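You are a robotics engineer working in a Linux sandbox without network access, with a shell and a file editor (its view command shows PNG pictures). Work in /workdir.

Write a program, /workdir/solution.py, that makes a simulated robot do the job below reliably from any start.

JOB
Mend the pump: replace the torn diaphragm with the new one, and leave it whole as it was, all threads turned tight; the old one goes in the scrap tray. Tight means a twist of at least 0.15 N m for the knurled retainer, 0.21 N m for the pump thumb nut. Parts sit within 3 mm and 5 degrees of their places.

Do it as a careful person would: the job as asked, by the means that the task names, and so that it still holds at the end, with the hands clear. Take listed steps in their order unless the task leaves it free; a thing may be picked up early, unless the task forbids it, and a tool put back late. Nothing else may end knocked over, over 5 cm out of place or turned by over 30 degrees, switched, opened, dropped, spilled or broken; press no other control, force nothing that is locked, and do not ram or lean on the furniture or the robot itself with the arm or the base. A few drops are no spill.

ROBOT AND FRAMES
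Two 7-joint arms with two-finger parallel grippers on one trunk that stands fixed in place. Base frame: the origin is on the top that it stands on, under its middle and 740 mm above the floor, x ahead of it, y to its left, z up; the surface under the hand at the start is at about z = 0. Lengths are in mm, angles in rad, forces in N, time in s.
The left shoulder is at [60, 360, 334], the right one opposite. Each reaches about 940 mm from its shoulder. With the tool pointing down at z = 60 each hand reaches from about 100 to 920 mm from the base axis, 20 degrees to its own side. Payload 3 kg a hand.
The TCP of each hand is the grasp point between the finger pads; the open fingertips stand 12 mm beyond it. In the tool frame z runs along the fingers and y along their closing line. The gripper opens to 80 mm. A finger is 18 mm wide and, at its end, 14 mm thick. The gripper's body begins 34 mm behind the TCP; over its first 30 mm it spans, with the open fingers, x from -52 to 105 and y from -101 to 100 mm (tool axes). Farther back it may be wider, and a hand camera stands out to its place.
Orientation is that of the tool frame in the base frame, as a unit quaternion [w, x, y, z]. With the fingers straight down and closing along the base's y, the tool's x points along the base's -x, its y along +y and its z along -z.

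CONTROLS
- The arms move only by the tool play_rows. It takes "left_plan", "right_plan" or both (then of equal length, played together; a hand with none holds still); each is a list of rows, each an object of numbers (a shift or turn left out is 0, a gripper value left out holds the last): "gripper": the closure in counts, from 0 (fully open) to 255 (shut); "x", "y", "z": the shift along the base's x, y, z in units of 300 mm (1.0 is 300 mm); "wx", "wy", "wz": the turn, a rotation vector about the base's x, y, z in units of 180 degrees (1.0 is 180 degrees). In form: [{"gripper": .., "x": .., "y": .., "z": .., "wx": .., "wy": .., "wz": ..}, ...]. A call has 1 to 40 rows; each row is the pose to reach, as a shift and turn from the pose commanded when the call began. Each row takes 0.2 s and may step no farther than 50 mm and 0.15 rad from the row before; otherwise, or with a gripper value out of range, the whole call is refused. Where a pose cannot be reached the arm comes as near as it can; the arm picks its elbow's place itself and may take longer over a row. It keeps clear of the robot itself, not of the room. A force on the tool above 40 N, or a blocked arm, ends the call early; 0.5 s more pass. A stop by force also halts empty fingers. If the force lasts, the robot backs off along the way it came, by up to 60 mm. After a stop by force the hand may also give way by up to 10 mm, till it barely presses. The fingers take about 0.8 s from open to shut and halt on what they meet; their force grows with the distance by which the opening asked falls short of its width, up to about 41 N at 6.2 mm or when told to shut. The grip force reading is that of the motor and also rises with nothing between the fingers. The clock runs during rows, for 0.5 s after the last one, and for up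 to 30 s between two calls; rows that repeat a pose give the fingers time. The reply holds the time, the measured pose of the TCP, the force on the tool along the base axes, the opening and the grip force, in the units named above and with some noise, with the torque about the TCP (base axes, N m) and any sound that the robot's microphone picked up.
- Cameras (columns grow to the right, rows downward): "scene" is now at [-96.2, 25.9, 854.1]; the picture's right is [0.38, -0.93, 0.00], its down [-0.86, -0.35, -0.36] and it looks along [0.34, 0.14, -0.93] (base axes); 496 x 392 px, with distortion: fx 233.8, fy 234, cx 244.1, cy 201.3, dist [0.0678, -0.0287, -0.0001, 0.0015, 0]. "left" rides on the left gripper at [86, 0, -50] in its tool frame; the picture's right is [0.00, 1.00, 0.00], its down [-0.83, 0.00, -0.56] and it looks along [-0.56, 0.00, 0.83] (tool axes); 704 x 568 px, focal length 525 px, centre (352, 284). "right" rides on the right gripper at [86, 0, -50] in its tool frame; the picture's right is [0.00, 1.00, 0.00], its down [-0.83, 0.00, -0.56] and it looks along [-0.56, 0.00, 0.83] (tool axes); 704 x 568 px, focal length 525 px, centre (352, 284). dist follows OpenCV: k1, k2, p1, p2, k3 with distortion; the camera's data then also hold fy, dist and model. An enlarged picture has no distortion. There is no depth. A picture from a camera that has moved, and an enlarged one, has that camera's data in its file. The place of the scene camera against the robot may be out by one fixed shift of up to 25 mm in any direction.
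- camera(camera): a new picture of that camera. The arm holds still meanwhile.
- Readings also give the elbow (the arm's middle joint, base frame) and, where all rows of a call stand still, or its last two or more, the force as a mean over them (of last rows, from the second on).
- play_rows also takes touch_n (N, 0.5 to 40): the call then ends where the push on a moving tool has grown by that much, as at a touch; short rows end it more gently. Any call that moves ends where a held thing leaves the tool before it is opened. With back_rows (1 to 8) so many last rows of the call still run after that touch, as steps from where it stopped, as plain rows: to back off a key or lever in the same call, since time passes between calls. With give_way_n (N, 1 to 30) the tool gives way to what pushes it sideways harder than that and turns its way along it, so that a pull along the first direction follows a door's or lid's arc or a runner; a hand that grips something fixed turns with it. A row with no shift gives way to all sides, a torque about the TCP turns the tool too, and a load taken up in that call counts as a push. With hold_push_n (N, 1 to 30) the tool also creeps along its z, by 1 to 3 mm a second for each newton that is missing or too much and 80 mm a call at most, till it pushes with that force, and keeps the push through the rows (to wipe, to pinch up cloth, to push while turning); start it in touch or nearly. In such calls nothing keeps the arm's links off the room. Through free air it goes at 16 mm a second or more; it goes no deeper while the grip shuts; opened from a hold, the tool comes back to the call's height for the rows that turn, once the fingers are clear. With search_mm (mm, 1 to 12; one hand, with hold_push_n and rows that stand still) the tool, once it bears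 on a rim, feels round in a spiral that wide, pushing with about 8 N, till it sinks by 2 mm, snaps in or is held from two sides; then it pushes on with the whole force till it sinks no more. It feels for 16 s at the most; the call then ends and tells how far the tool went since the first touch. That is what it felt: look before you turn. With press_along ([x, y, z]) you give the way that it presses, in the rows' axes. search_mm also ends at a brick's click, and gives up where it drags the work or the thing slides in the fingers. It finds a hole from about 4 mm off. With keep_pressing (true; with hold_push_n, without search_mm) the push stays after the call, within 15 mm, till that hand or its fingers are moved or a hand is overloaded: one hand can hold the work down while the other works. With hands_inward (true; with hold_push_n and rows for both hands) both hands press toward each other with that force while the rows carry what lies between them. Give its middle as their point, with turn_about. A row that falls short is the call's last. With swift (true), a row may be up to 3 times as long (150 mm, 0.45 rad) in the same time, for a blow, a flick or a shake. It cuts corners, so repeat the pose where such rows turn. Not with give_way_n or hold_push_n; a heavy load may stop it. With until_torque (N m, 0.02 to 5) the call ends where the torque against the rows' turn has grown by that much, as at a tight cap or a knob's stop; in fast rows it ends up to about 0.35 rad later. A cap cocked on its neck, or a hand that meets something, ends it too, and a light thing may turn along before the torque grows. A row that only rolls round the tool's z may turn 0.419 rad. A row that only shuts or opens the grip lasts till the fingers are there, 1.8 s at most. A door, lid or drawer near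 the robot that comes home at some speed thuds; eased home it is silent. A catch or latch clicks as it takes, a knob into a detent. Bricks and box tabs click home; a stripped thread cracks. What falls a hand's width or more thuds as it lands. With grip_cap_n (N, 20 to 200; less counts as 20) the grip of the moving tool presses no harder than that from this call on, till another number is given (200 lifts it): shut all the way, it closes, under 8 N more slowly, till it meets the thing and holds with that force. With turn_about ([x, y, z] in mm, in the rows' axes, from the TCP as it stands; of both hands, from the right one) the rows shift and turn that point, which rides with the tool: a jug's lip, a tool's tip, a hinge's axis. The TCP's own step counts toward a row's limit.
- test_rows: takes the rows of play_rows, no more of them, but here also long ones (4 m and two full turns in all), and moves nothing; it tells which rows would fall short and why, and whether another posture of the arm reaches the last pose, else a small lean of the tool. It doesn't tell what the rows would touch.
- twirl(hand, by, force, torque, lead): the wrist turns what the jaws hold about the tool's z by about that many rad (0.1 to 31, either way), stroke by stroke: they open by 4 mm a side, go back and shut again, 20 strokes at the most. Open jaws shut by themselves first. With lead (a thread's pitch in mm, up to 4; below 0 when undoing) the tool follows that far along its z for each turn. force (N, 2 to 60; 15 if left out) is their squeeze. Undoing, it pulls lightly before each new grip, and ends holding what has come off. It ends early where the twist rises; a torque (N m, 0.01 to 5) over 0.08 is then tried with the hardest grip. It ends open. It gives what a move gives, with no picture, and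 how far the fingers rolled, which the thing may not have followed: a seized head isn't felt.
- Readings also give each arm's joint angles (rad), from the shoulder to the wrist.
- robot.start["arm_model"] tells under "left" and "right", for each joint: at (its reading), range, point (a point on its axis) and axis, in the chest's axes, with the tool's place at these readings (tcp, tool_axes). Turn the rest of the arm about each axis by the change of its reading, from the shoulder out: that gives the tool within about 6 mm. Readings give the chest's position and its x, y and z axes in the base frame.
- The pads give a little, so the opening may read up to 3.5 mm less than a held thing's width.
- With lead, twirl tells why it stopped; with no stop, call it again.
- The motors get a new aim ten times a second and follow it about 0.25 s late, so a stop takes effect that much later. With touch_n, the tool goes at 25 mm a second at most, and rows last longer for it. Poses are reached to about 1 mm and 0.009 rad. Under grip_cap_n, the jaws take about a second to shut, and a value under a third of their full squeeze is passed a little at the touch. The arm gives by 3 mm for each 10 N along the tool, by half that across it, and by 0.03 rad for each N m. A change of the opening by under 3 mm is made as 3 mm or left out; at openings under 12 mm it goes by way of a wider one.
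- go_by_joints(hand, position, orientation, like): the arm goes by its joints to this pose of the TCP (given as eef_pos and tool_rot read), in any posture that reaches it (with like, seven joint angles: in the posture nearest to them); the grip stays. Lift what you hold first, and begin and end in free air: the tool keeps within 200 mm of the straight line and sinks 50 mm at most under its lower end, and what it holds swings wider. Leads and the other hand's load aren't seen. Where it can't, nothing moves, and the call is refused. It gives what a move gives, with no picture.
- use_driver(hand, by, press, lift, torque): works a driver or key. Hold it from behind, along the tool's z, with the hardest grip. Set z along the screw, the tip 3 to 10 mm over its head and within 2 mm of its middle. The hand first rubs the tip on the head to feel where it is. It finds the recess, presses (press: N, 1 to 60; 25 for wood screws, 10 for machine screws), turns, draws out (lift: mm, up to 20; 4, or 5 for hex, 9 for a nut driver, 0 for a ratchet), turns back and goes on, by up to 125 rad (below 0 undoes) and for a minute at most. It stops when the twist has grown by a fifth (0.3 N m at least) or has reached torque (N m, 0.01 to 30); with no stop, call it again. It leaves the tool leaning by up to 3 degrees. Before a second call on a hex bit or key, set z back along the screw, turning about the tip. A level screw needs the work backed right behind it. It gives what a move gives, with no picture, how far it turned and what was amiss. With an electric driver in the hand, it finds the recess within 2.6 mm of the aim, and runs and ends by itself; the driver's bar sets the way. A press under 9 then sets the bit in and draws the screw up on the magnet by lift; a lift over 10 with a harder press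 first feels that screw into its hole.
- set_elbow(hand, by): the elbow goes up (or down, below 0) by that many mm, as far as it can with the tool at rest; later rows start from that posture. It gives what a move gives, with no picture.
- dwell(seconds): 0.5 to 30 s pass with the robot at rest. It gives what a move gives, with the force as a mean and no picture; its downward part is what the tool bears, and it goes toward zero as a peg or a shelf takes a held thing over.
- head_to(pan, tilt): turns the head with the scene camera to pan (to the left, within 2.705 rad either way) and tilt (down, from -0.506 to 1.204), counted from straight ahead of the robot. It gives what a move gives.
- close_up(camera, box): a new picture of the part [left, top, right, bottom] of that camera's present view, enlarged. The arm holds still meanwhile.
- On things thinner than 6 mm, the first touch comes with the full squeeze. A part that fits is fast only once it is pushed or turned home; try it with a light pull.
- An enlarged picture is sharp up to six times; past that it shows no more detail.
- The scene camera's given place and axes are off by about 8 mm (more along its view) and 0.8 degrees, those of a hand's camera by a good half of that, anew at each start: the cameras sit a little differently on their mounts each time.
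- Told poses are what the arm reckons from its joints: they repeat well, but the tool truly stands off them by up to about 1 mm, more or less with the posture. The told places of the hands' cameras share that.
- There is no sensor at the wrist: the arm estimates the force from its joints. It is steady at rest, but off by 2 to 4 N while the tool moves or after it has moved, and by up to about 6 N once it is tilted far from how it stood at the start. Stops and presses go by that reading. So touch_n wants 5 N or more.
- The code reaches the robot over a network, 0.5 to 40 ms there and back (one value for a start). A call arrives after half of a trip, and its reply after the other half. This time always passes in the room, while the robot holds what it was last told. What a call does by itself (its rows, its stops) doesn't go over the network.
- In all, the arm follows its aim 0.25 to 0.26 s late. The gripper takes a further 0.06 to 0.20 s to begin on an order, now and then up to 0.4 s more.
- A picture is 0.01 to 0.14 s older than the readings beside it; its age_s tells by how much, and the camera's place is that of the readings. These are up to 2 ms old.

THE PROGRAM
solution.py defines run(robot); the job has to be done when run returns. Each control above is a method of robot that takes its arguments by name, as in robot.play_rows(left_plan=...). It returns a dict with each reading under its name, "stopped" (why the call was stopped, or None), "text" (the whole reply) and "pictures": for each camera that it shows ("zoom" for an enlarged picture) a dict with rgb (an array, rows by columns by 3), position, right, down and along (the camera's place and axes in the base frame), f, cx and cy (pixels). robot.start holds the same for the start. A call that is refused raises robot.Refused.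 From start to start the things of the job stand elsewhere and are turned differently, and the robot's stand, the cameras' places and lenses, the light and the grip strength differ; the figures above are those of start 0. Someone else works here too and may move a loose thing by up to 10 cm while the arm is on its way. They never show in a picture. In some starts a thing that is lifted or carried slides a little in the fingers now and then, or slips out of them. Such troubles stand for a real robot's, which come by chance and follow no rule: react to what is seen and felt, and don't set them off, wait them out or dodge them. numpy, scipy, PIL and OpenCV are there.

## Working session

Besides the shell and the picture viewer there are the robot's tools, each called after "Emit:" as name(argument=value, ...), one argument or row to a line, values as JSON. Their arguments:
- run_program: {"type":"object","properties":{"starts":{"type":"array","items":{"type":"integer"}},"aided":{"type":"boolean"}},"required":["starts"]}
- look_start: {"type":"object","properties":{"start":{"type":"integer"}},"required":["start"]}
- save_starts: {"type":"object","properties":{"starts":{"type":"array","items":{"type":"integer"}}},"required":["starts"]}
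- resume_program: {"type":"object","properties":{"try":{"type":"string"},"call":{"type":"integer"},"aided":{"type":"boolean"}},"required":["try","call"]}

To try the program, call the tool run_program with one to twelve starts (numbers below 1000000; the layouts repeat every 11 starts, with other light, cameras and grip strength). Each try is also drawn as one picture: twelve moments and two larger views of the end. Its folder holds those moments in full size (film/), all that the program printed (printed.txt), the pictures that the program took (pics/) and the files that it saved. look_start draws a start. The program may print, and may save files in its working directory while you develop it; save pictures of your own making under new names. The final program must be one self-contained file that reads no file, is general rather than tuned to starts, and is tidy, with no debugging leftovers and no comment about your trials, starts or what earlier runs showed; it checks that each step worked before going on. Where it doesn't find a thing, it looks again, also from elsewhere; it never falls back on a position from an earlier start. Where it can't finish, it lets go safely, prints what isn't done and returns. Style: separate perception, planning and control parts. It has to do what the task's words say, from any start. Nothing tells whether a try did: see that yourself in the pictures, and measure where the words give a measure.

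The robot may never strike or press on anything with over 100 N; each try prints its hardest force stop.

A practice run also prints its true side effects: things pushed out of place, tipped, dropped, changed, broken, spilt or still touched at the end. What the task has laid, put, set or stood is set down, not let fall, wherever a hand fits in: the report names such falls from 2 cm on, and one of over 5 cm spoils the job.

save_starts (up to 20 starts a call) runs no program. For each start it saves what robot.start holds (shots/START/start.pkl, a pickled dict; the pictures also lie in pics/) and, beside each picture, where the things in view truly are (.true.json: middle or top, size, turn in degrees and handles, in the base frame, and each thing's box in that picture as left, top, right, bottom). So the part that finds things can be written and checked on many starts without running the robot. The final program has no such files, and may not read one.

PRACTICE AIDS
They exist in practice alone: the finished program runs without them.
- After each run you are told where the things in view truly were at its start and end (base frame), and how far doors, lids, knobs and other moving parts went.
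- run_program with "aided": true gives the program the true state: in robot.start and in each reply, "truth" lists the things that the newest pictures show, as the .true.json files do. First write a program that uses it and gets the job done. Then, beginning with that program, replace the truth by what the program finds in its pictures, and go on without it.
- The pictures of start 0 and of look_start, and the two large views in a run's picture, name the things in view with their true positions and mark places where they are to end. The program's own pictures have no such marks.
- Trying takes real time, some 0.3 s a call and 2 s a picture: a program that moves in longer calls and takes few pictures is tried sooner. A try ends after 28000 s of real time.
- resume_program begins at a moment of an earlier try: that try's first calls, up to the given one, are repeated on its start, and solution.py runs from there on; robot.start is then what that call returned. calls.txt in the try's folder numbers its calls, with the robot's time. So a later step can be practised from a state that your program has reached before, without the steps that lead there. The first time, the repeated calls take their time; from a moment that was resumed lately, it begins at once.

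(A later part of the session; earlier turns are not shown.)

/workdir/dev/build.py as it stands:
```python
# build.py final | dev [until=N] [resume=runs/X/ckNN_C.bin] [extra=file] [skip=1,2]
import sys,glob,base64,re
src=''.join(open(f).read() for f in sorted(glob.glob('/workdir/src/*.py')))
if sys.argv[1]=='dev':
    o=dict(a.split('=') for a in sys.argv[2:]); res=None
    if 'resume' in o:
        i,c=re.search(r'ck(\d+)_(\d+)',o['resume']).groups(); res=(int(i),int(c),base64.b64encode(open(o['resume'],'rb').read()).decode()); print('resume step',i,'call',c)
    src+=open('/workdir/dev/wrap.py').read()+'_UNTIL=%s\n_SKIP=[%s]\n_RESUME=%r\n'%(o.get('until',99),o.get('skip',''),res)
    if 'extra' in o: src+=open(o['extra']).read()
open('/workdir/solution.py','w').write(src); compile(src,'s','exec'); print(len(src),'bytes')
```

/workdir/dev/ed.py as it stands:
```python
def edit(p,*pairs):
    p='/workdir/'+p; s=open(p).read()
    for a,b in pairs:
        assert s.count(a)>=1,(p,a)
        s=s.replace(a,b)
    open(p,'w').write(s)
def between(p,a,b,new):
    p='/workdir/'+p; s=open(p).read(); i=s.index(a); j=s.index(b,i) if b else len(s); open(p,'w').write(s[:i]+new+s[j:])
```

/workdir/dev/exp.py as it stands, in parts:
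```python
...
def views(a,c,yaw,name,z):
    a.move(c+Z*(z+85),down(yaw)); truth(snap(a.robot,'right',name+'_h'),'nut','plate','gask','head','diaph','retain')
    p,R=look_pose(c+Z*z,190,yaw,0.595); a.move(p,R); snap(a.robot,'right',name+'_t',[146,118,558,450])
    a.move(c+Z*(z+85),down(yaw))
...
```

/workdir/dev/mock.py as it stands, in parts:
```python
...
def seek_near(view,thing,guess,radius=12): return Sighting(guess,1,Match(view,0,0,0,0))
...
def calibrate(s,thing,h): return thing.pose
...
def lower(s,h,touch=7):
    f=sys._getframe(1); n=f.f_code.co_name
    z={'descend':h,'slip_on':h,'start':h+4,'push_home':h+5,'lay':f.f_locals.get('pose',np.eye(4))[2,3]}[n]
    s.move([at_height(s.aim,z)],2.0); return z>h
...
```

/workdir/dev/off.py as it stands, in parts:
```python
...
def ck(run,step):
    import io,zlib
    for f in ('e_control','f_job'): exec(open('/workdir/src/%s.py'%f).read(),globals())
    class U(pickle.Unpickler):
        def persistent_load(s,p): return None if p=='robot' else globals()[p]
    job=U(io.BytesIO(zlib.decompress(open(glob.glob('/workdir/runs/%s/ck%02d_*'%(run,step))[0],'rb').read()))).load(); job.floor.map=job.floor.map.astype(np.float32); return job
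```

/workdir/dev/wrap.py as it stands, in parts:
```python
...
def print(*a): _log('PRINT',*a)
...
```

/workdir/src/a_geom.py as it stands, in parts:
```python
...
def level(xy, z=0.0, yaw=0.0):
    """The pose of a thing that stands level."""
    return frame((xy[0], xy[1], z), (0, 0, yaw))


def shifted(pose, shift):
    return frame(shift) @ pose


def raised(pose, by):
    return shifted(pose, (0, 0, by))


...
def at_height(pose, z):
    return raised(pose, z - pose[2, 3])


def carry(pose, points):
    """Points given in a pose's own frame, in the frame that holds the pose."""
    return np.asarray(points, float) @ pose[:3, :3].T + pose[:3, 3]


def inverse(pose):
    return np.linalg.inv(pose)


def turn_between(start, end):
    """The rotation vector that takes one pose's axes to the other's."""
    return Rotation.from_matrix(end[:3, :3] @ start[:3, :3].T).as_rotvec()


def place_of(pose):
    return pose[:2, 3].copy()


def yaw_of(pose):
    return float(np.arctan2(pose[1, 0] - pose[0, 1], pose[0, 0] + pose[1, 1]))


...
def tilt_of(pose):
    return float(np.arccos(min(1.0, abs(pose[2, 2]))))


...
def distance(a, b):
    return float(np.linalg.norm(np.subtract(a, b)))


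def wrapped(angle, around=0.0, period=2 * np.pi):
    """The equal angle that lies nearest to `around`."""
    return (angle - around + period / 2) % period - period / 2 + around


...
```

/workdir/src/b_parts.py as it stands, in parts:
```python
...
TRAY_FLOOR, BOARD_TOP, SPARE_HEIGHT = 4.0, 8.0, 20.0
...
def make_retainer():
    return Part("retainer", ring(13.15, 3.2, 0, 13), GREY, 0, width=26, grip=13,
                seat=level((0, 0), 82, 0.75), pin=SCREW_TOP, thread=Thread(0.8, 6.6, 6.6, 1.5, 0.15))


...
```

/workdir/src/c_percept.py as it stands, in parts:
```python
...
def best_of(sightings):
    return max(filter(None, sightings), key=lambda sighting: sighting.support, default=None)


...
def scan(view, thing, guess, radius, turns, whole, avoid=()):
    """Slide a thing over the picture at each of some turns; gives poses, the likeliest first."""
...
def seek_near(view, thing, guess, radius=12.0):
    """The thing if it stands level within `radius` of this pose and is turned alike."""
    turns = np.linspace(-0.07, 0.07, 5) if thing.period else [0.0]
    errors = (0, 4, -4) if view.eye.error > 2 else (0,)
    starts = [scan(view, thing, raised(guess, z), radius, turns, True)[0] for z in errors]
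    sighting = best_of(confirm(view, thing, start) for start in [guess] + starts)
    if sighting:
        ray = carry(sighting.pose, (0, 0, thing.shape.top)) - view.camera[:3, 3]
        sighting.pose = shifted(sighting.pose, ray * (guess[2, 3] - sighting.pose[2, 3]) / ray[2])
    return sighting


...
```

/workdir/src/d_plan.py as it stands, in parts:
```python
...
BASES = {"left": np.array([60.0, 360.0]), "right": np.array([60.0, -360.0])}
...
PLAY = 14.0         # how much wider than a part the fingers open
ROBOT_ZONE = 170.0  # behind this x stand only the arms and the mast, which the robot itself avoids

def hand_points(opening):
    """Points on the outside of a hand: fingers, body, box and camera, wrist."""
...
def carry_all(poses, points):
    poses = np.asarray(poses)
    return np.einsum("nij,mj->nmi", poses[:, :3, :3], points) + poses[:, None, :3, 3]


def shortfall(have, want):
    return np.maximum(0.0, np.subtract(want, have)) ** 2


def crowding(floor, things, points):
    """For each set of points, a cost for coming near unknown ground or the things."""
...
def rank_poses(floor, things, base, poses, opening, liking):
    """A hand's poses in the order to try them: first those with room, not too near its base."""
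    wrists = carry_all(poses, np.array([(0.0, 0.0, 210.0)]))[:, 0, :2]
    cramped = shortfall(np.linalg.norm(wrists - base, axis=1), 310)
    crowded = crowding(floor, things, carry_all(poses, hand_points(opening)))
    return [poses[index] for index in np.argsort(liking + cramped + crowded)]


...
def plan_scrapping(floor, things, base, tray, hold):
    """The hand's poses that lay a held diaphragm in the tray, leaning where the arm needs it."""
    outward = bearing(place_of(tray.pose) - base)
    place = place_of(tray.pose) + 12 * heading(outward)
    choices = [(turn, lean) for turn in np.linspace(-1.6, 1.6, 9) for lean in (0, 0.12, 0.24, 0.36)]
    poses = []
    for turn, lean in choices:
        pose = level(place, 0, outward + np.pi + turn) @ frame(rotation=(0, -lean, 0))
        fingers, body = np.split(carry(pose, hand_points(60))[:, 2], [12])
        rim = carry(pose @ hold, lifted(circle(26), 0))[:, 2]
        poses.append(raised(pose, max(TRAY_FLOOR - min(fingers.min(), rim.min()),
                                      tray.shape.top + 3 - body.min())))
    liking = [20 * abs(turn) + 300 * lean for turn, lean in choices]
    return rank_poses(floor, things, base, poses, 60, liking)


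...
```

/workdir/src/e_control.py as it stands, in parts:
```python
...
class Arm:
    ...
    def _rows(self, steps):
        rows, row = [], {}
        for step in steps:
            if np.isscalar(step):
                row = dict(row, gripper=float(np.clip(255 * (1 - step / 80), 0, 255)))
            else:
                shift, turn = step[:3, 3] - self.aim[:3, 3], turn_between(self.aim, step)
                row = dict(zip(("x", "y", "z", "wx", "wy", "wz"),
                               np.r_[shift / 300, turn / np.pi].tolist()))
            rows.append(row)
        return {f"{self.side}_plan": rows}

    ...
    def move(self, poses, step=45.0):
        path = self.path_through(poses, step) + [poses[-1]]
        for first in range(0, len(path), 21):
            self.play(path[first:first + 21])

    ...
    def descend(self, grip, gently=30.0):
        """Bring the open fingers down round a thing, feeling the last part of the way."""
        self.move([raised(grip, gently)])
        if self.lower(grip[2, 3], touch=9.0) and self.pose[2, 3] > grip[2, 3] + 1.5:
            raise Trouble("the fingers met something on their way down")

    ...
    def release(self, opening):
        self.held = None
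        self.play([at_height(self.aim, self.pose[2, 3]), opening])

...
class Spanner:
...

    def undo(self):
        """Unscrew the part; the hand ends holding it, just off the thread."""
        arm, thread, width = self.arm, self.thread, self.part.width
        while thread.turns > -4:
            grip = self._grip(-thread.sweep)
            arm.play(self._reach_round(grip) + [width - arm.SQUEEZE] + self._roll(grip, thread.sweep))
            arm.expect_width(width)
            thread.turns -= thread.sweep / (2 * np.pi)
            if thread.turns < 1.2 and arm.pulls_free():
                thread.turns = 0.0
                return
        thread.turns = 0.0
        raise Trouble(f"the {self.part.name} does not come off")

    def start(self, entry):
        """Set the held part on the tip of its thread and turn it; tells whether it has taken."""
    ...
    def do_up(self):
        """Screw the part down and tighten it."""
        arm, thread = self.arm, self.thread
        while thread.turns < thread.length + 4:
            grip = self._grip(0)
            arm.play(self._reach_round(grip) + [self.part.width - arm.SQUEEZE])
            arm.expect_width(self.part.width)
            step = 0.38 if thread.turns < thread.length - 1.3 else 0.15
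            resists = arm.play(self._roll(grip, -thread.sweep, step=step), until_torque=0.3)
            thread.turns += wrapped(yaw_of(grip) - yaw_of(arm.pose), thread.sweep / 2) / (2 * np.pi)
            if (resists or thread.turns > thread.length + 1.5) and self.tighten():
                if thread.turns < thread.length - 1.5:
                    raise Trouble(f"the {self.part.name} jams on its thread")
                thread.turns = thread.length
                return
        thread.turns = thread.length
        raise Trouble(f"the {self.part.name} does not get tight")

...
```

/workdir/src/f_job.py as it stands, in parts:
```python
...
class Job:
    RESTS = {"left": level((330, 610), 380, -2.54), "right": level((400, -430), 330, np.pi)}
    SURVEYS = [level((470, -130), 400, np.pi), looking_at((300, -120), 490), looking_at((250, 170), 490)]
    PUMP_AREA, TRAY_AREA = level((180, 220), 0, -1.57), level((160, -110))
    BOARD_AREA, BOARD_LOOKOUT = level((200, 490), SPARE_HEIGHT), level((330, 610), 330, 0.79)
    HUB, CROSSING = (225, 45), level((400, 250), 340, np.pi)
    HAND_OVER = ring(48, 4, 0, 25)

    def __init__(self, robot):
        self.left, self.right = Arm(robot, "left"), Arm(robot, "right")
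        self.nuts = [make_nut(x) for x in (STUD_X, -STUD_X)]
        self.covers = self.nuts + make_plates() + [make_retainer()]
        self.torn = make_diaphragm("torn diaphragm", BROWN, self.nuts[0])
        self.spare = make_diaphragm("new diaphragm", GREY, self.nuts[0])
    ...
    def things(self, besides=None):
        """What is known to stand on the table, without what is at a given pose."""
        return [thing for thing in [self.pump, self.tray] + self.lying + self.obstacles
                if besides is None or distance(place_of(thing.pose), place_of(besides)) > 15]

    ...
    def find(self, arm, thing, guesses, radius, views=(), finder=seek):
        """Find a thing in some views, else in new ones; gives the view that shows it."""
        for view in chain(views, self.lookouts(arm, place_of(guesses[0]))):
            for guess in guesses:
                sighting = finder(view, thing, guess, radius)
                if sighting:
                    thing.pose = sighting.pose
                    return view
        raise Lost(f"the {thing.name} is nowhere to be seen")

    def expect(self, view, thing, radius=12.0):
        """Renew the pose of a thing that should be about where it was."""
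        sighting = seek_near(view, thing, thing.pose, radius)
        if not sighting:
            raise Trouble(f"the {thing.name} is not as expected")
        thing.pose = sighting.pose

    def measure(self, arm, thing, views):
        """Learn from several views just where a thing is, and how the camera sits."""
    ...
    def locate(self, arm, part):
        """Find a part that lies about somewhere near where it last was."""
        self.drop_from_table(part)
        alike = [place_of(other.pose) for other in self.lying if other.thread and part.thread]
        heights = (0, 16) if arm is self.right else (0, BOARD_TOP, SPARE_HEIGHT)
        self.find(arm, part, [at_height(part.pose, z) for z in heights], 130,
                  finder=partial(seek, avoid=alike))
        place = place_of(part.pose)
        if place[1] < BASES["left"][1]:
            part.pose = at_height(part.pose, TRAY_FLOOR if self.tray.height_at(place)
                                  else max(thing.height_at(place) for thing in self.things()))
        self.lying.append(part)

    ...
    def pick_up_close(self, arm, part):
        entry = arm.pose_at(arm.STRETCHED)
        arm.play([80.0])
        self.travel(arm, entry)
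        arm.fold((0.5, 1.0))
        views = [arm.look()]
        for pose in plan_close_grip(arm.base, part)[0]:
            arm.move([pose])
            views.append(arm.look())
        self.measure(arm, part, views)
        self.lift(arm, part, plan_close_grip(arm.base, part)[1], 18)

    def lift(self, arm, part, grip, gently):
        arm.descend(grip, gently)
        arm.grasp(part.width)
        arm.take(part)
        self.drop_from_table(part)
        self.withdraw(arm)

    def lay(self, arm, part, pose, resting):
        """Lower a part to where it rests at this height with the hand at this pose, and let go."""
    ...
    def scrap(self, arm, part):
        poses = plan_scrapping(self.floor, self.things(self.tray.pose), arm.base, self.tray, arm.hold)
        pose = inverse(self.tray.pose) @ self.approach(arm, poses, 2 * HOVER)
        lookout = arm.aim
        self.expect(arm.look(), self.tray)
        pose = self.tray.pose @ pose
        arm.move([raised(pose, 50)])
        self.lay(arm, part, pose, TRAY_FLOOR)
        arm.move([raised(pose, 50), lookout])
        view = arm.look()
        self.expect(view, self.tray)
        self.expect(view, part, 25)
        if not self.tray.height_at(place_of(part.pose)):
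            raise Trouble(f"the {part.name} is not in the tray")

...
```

```bash
cd /workdir && python3 - <<'EOF'
import sys; sys.path.insert(0,'dev')
from ed import *
edit('src/b_parts.py',('width=26, grip=13,','width=26, grip=15,'))
edit('src/c_percept.py',("""    starts = [scan(view, thing, raised(guess, z), radius, turns, True)[0] for z in errors]
""","""    starts = [pose for z in errors
              for pose in scan(view, thing, raised(guess, z), radius, turns, True)[:6 // len(errors)]]
"""))
edit('src/d_plan.py',("""    cramped = shortfall(np.linalg.norm(wrists - base, axis=1), 310)
    crowded = crowding(floor, things, carry_all(poses, hand_points(opening)))
    return [poses[index] for index in np.argsort(liking + cramped + crowded)]
""","""    hands = carry_all(poses, hand_points(opening))
    cramped = (shortfall(np.linalg.norm(wrists - base, axis=1), 310)
               + shortfall(np.linalg.norm(hands[..., :2], axis=2).min(1), MAST_CLEARANCE))
    return [poses[index] for index in np.argsort(liking + cramped + crowding(floor, things, hands))]
"""),("""ROBOT_ZONE = 170.0""","""MAST_CLEARANCE = 85.0
ROBOT_ZONE = 170.0"""),
("first those with room, not too near its base.","first those with room, not too near the robot."),
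("max(TRAY_FLOOR - min(fingers.min(), rim.min()),","max(TRAY_FLOOR + 2.5 - min(fingers.min(), rim.min()),"))
edit('src/e_control.py',("""        rows, row = [], {}
""","""        rows, row, turn = [], {}, np.zeros(3)
"""),("""                shift, turn = step[:3, 3] - self.aim[:3, 3], turn_between(self.aim, step)
""","""                shift, turn = step[:3, 3] - self.aim[:3, 3], turn_between(self.aim, step, near=turn)
"""),
("""    def undo(self):""",'''    def _follow(self, stroke):
        """Correct the seat by how the arm has given way in a stroke; the pump may creep."""
        x, y, _ = carry(inverse(self.arm.aim), self.arm.pose[:3, 3])
        error = self.arm.aim[:3, :2] @ ((x - y * np.sin(stroke)) / (1 - np.cos(stroke)), y)
        self.seat = shifted(self.seat, 0.4 * error)

    def undo(self):'''),
("""            thread.turns -= thread.sweep / (2 * np.pi)
""","""            self._follow(thread.sweep)
            thread.turns -= thread.sweep / (2 * np.pi)
"""),
("""            thread.turns += wrapped(""","""            self._follow(-thread.sweep)
            thread.turns += wrapped("""))
edit('src/a_geom.py',('''def turn_between(start, end):
    """The rotation vector that takes one pose's axes to the other's."""
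    return Rotation.from_matrix(end[:3, :3] @ start[:3, :3].T).as_rotvec()
''','''def turn_between(start, end, near=(0, 0, 0)):
    """The rotation vector that takes one pose's axes to the other's, the nearest to a given one."""
    turn = Rotation.from_matrix(end[:3, :3] @ start[:3, :3].T).as_rotvec()
    other_way = turn * (1 - 2 * np.pi / max(np.linalg.norm(turn), 1e-9))
    return min(turn, other_way, key=lambda vector: distance(vector, near))
'''))
edit('src/f_job.py',("""            for guess in guesses:
                sighting = finder(view, thing, guess, radius)
                if sighting:
                    thing.pose = sighting.pose
                    return view
""","""            sighting = best_of(finder(view, thing, guess, radius) for guess in guesses)
            if sighting:
                thing.pose = sighting.pose
                return view
"""),
("""        heights = (0, 16) if arm is self.right else (0, BOARD_TOP, SPARE_HEIGHT)
""","""        heights = (0, 16) if arm is self.right else self.BOARD_LEVELS
"""),
("""    HUB, CROSSING""","""    BOARD_LEVELS = (SPARE_HEIGHT, BOARD_TOP, 0)
    HUB, CROSSING"""),
("""        self.measure(arm, part, views)
        self.lift(""","""        if arm.eye.error > 2:
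            self.measure(arm, part, views)
        else:
            self.find(arm, part, [at_height(part.pose, z) for z in self.BOARD_LEVELS], 30,
                      views[::-1], seek_near, elsewhere=False)
        self.lift("""),
("""        self.lay(arm, part, pose, TRAY_FLOOR)
        arm.move([raised(pose, 50), lookout])
""","""        arm.descend(pose, 14)
        part.pose = at_height(level(place_of(arm.pose @ arm.hold)), TRAY_FLOOR)
        arm.release(part.width + PLAY)
        arm.move([raised(pose, 50), lookout])
"""))
EOF
cat dev/mock.py | head -80
```

```text
import glob,pickle,time,sys
exec(''.join(open(f).read() for f in sorted(glob.glob('/workdir/src/*.py'))))
W=pickle.load(open('/workdir/dev/worlds.pkl','rb')); K=int(sys.argv[1]) if len(sys.argv)>1 else 3
mount,table,PP,TP,d,T=W[K]
class Robot:
    class Refused(Exception): pass
    def __init__(s):
        s.start=pickle.load(open('/workdir/shots/%d/start.pkl'%K,'rb')); s.t=0; s.n=0
        s.P={h:frame(s.start[h+'_eef_pos'],Rotation.from_quat(np.roll(s.start[h+'_tool_rot'],-1)).as_rotvec()) for h in('left','right')}; s.w={'left':80,'right':80}; s.tw=0
    def rep(s,stop=None):
        r={'stopped':stop,'text':'every row is in reach','t':s.t}
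        for h,P in s.P.items():
            H=P@Arm.TOOL; az=bearing(place_of(H)-BASES[h]); q=wrapped((az-yaw_of(H)+np.pi)*(1 if h=='right' else -1),-0.785)
            r.update({h+'_eef_pos':P[:3,3].tolist(),h+'_tool_rot':np.roll(Rotation.from_matrix(P[:3,:3]).as_quat(),1).tolist(),h+'_opening':s.w[h],h+'_torque':[0,0,s.tw],h+'_joint angles':[0]*6+[q]})
        return r
    def play_rows(s,**k):
        h='left' if 'left_plan' in k else 'right'; rows=k[h+'_plan']; assert 1<=len(rows)<=40,len(rows); P0=prev=s.P[h]; s.n+=1
        for r in rows:
            P=np.eye(4); P[:3,3]=P0[:3,3]+300*np.array([r.get(a,0) for a in'xyz']); P[:3,:3]=cv2.Rodrigues(np.pi*np.array([r.get(a,0.) for a in('wx','wy','wz')]))[0]@P0[:3,:3]
            w=turn_between(prev,P); a=np.linalg.norm(w); dd=distance(P[:3,3],prev[:3,3]); assert dd<=50,dd
            assert a<=0.15 or (a<0.419 and np.hypot(*w[:2])<0.01 and dd<1),(w,dd)
            prev=P; s.t+=0.2
            if 'gripper' in r: s.w[h]=80*(1-r['gripper']/255)
        if len(rows)==1: s.tw=s.tw+0.13 if s.w[h]==0 else 0
        s.P[h]=P; s.t+=0.5; return s.rep()
    def test_rows(s,**k): assert len(list(k.values())[0])<=40; return s.rep()
    def go_by_joints(s,hand,position,orientation,like): s.P[hand]=frame(position,Rotation.from_quat(np.roll(orientation,-1)).as_rotvec()); s.t+=2; return s.rep()
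    def camera(s,camera):
        s.pics=getattr(s,'pics',0)+1; p,_=pickle.load(open(d+'/survey%s.pkl'%'AB'[s.pics%2==0],'rb')); return {'pictures':{camera:p}}
def seek_near(view,thing,guess,radius=12): return Sighting(guess,1,Match(view,0,0,0,0))
def seek(view,thing,guess,radius,avoid=()): return Sighting(TP if thing.name=='scrap tray' else guess,1,None)
def first_sight(view,thing,guess,radius): view.eye.mount=mount; return Sighting(PP if thing.name=='pump' else level((200,490),20),1,None)
def calibrate(s,thing,h): return thing.pose
def confirm(*a): return True
def in_hand(view,p,hold): return hold
Job.find.__defaults__=((),seek)
Arm.expect_width=lambda s,w:None; Arm._check_hold=lambda s:None
def lower(s,h,touch=7):
    f=sys._getframe(1); n=f.f_code.co_name
    z={'descend':h,'slip_on':h,'start':h+4,'push_home':h+5,'lay':f.f_locals.get('pose',np.eye(4))[2,3]}[n]
    s.move([at_height(s.aim,z)],2.0); return z>h
Arm.lower=lower
Arm.pulls_free=lambda s: sys._getframe(1).f_code.co_name=='undo' and sys._getframe(1).f_locals['thread'].turns<0.1
R=Robot(); job=Job(R)
for name,step in job.steps():
    t=time.time(); step(); print('%-45s t %.0f calls %d cpu %.1f'%(name,R.t,R.n,time.time()-t),np.round(job.right.aim[:3,3]))
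job.finish(); print(R.t,R.pics)
```

```bash
cd /workdir && python3 - <<'EOF'
import sys; sys.path.insert(0,'dev')
from ed import *
edit('src/f_job.py',("""            self.find(arm, part, [at_height(part.pose, z) for z in self.BOARD_LEVELS], 30,
                      views[::-1], seek_near, elsewhere=False)
""","""            self.expect(views[-1], part, 30, self.BOARD_LEVELS)
"""),
("""    def expect(self, view, thing, radius=12.0):""","""    def expect(self, view, thing, radius=12.0, heights=()):"""),
("""        sighting = seek_near(view, thing, thing.pose, radius)
        if not sighting:""","""        guesses = [at_height(thing.pose, z) for z in heights] or [thing.pose]
        sighting = best_of(seek_near(view, thing, guess, radius) for guess in guesses)
        if not sighting:"""),
("""        arm.move([raised(pose, 50)])
        arm.descend(pose, 14)
""","""        arm.move([raised(pose, 50), raised(pose, 14)])
        arm.lower(pose[2, 3])
"""))
edit('dev/mock.py',("'descend':h,","'descend':h,'scrap':h,"),("def calibrate(s,thing,h): return thing.pose","def calibrate(s,thing,h): return thing.pose"))
EOF
python3 dev/mock.py 3 | tail -23; python3 dev/mock.py 5 | tail -3
cat > /tmp/t1.py <<'EOF'
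exec(open('/workdir/dev/off.py').read())
for s in range(11,22):
    job=ck('025_start%d'%s,8); hold=level((0,0),-7)
    job.torn.pose=np.eye(4)
    P=plan_scrapping(job.floor,job.things(job.tray.pose),BASES['right'],job.tray,hold)
    print(s,' | '.join('%s y%.0f t%.0f m%.0f'%(p[:3,3].round(),np.degrees(yaw_of(p)),np.degrees(tilt_of(p)),np.linalg.norm(carry(p,hand_points(60))[:,:2],axis=1).min()) for p in P[:3]))
EOF
python3 /tmp/t1.py; for s in 11 12 13 14 15 16 17 18 19 20 21; do grep -A12 " scrap torn" runs/025_start$s/log.txt | grep -c "test right"; done | tr '\n' ' '
```

```text
bring the pump within reach                   t 43 calls 20 cpu 1.2 [212. 108. 230.]
take off the thumb nut                        t 133 calls 46 cpu 1.3 [ 288. -100.   95.]
take off the thumb nut                        t 222 calls 71 cpu 1.0 [ 344. -160.   95.]
take off the pump head                        t 243 calls 82 cpu 1.6 [ 400. -120.   94.]
take off the head gasket                      t 264 calls 93 cpu 0.1 [ 400. -120.  105.]
take off the valve plate                      t 286 calls 104 cpu 1.4 [488. -90.  93.]
take off the chamber plate                    t 310 calls 116 cpu 1.3 [ 544. -210.   97.]
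take off the retainer                         t 419 calls 155 cpu 1.3 [552. -90.  95.]
scrap the torn diaphragm                      t 445 calls 167 cpu 0.1 [177. -83. 172.]
fetch the new diaphragm                       t 527 calls 195 cpu 0.7 [ 400. -430.  330.]
fit the new diaphragm                         t 554 calls 209 cpu 0.2 [212. 108. 165.]
fit the retainer                              t 722 calls 293 cpu 0.2 [212. 108. 179.]
fit the chamber plate                         t 754 calls 308 cpu 0.1 [212. 108. 179.]
fit the valve plate                           t 782 calls 321 cpu 0.1 [212. 108. 191.]
fit the head gasket                           t 808 calls 334 cpu 0.1 [212. 108. 192.]
fit the pump head                             t 834 calls 347 cpu 0.1 [212. 108. 205.]
fit the thumb nut                             t 967 calls 397 cpu 0.2 [191. 146. 226.]
fit the thumb nut                             t 1101 calls 448 cpu 0.2 [233.  69. 226.]
check the twist of the thumb nut              t 1117 calls 458 cpu 0.0 [191. 146. 226.]
check the twist of the thumb nut              t 1133 calls 468 cpu 0.0 [233.  69. 226.]
put the pump back in its place                t 1172 calls 485 cpu 0.2 [293. 170. 400.]
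1176.3000000001016 59
check the twist of the thumb nut              t 1122 calls 461 cpu 0.0 [246.  95. 226.]
put the pump back in its place                t 1159 calls 476 cpu 0.2 [293. 170. 400.]
1164.2000000000994 59
11 [168. -52.  18.] y-155 t0 m96 | [168. -52.  18.] y-18 t0 m116 | [168. -52.  18.] y-132 t0 m79
12 [ 186. -107.   19.] y-116 t7 m114 | [ 186. -107.   19.] y-139 t7 m115 | [ 186. -107.   19.] y-94 t7 m114
13 [ 142. -119.   22.] y-132 t21 m85 | [ 142. -119.   20.] y-109 t14 m81 | [ 142. -119.   22.] y-86 t21 m83
14 [ 136. -120.   22.] y-153 t21 m90 | [ 136. -120.   22.] y-130 t21 m81 | [ 136. -120.   22.] y-108 t21 m77
15 [ 189. -101.   19.] y-117 t7 m115 | [ 189. -101.   19.] y-139 t7 m116 | [ 189. -101.   19.] y-94 t7 m113
16 [151. -55.  18.] y-152 t0 m88 | [151. -55.  18.] y-61 t0 m100 | [151. -55.  18.] y-38 t0 m104
17 [ 147. -103.   20.] y-86 t14 m88 | [ 147. -103.   20.] y-155 t14 m94 | [ 147. -103.   22.] y-86 t21 m90
18 [159. -96.  19.] y-111 t7 m82 | [159. -96.  19.] y-88 t7 m94 | [159. -96.  19.] y-133 t7 m83
19 [ 130. -128.   22.] y-130 t21 m83 | [ 130. -128.   22.] y-107 t21 m80 | [ 130. -128.   22.] y-153 t21 m87
20 [157. -97.  19.] y-110 t7 m81 | [157. -97.  20.] y-87 t14 m91 | [157. -97.  20.] y-133 t14 m83
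21 [ 160. -124.   20.] y-113 t14 m97 | [ 160. -124.   22.] y-113 t21 m97 | [ 160. -124.   22.] y-136 t21 m101
0 0 0 0 0 0 0 0 0 0 0 
```

```bash
cd /workdir && python3 dev/build.py dev
```

```text
79265 bytes
```

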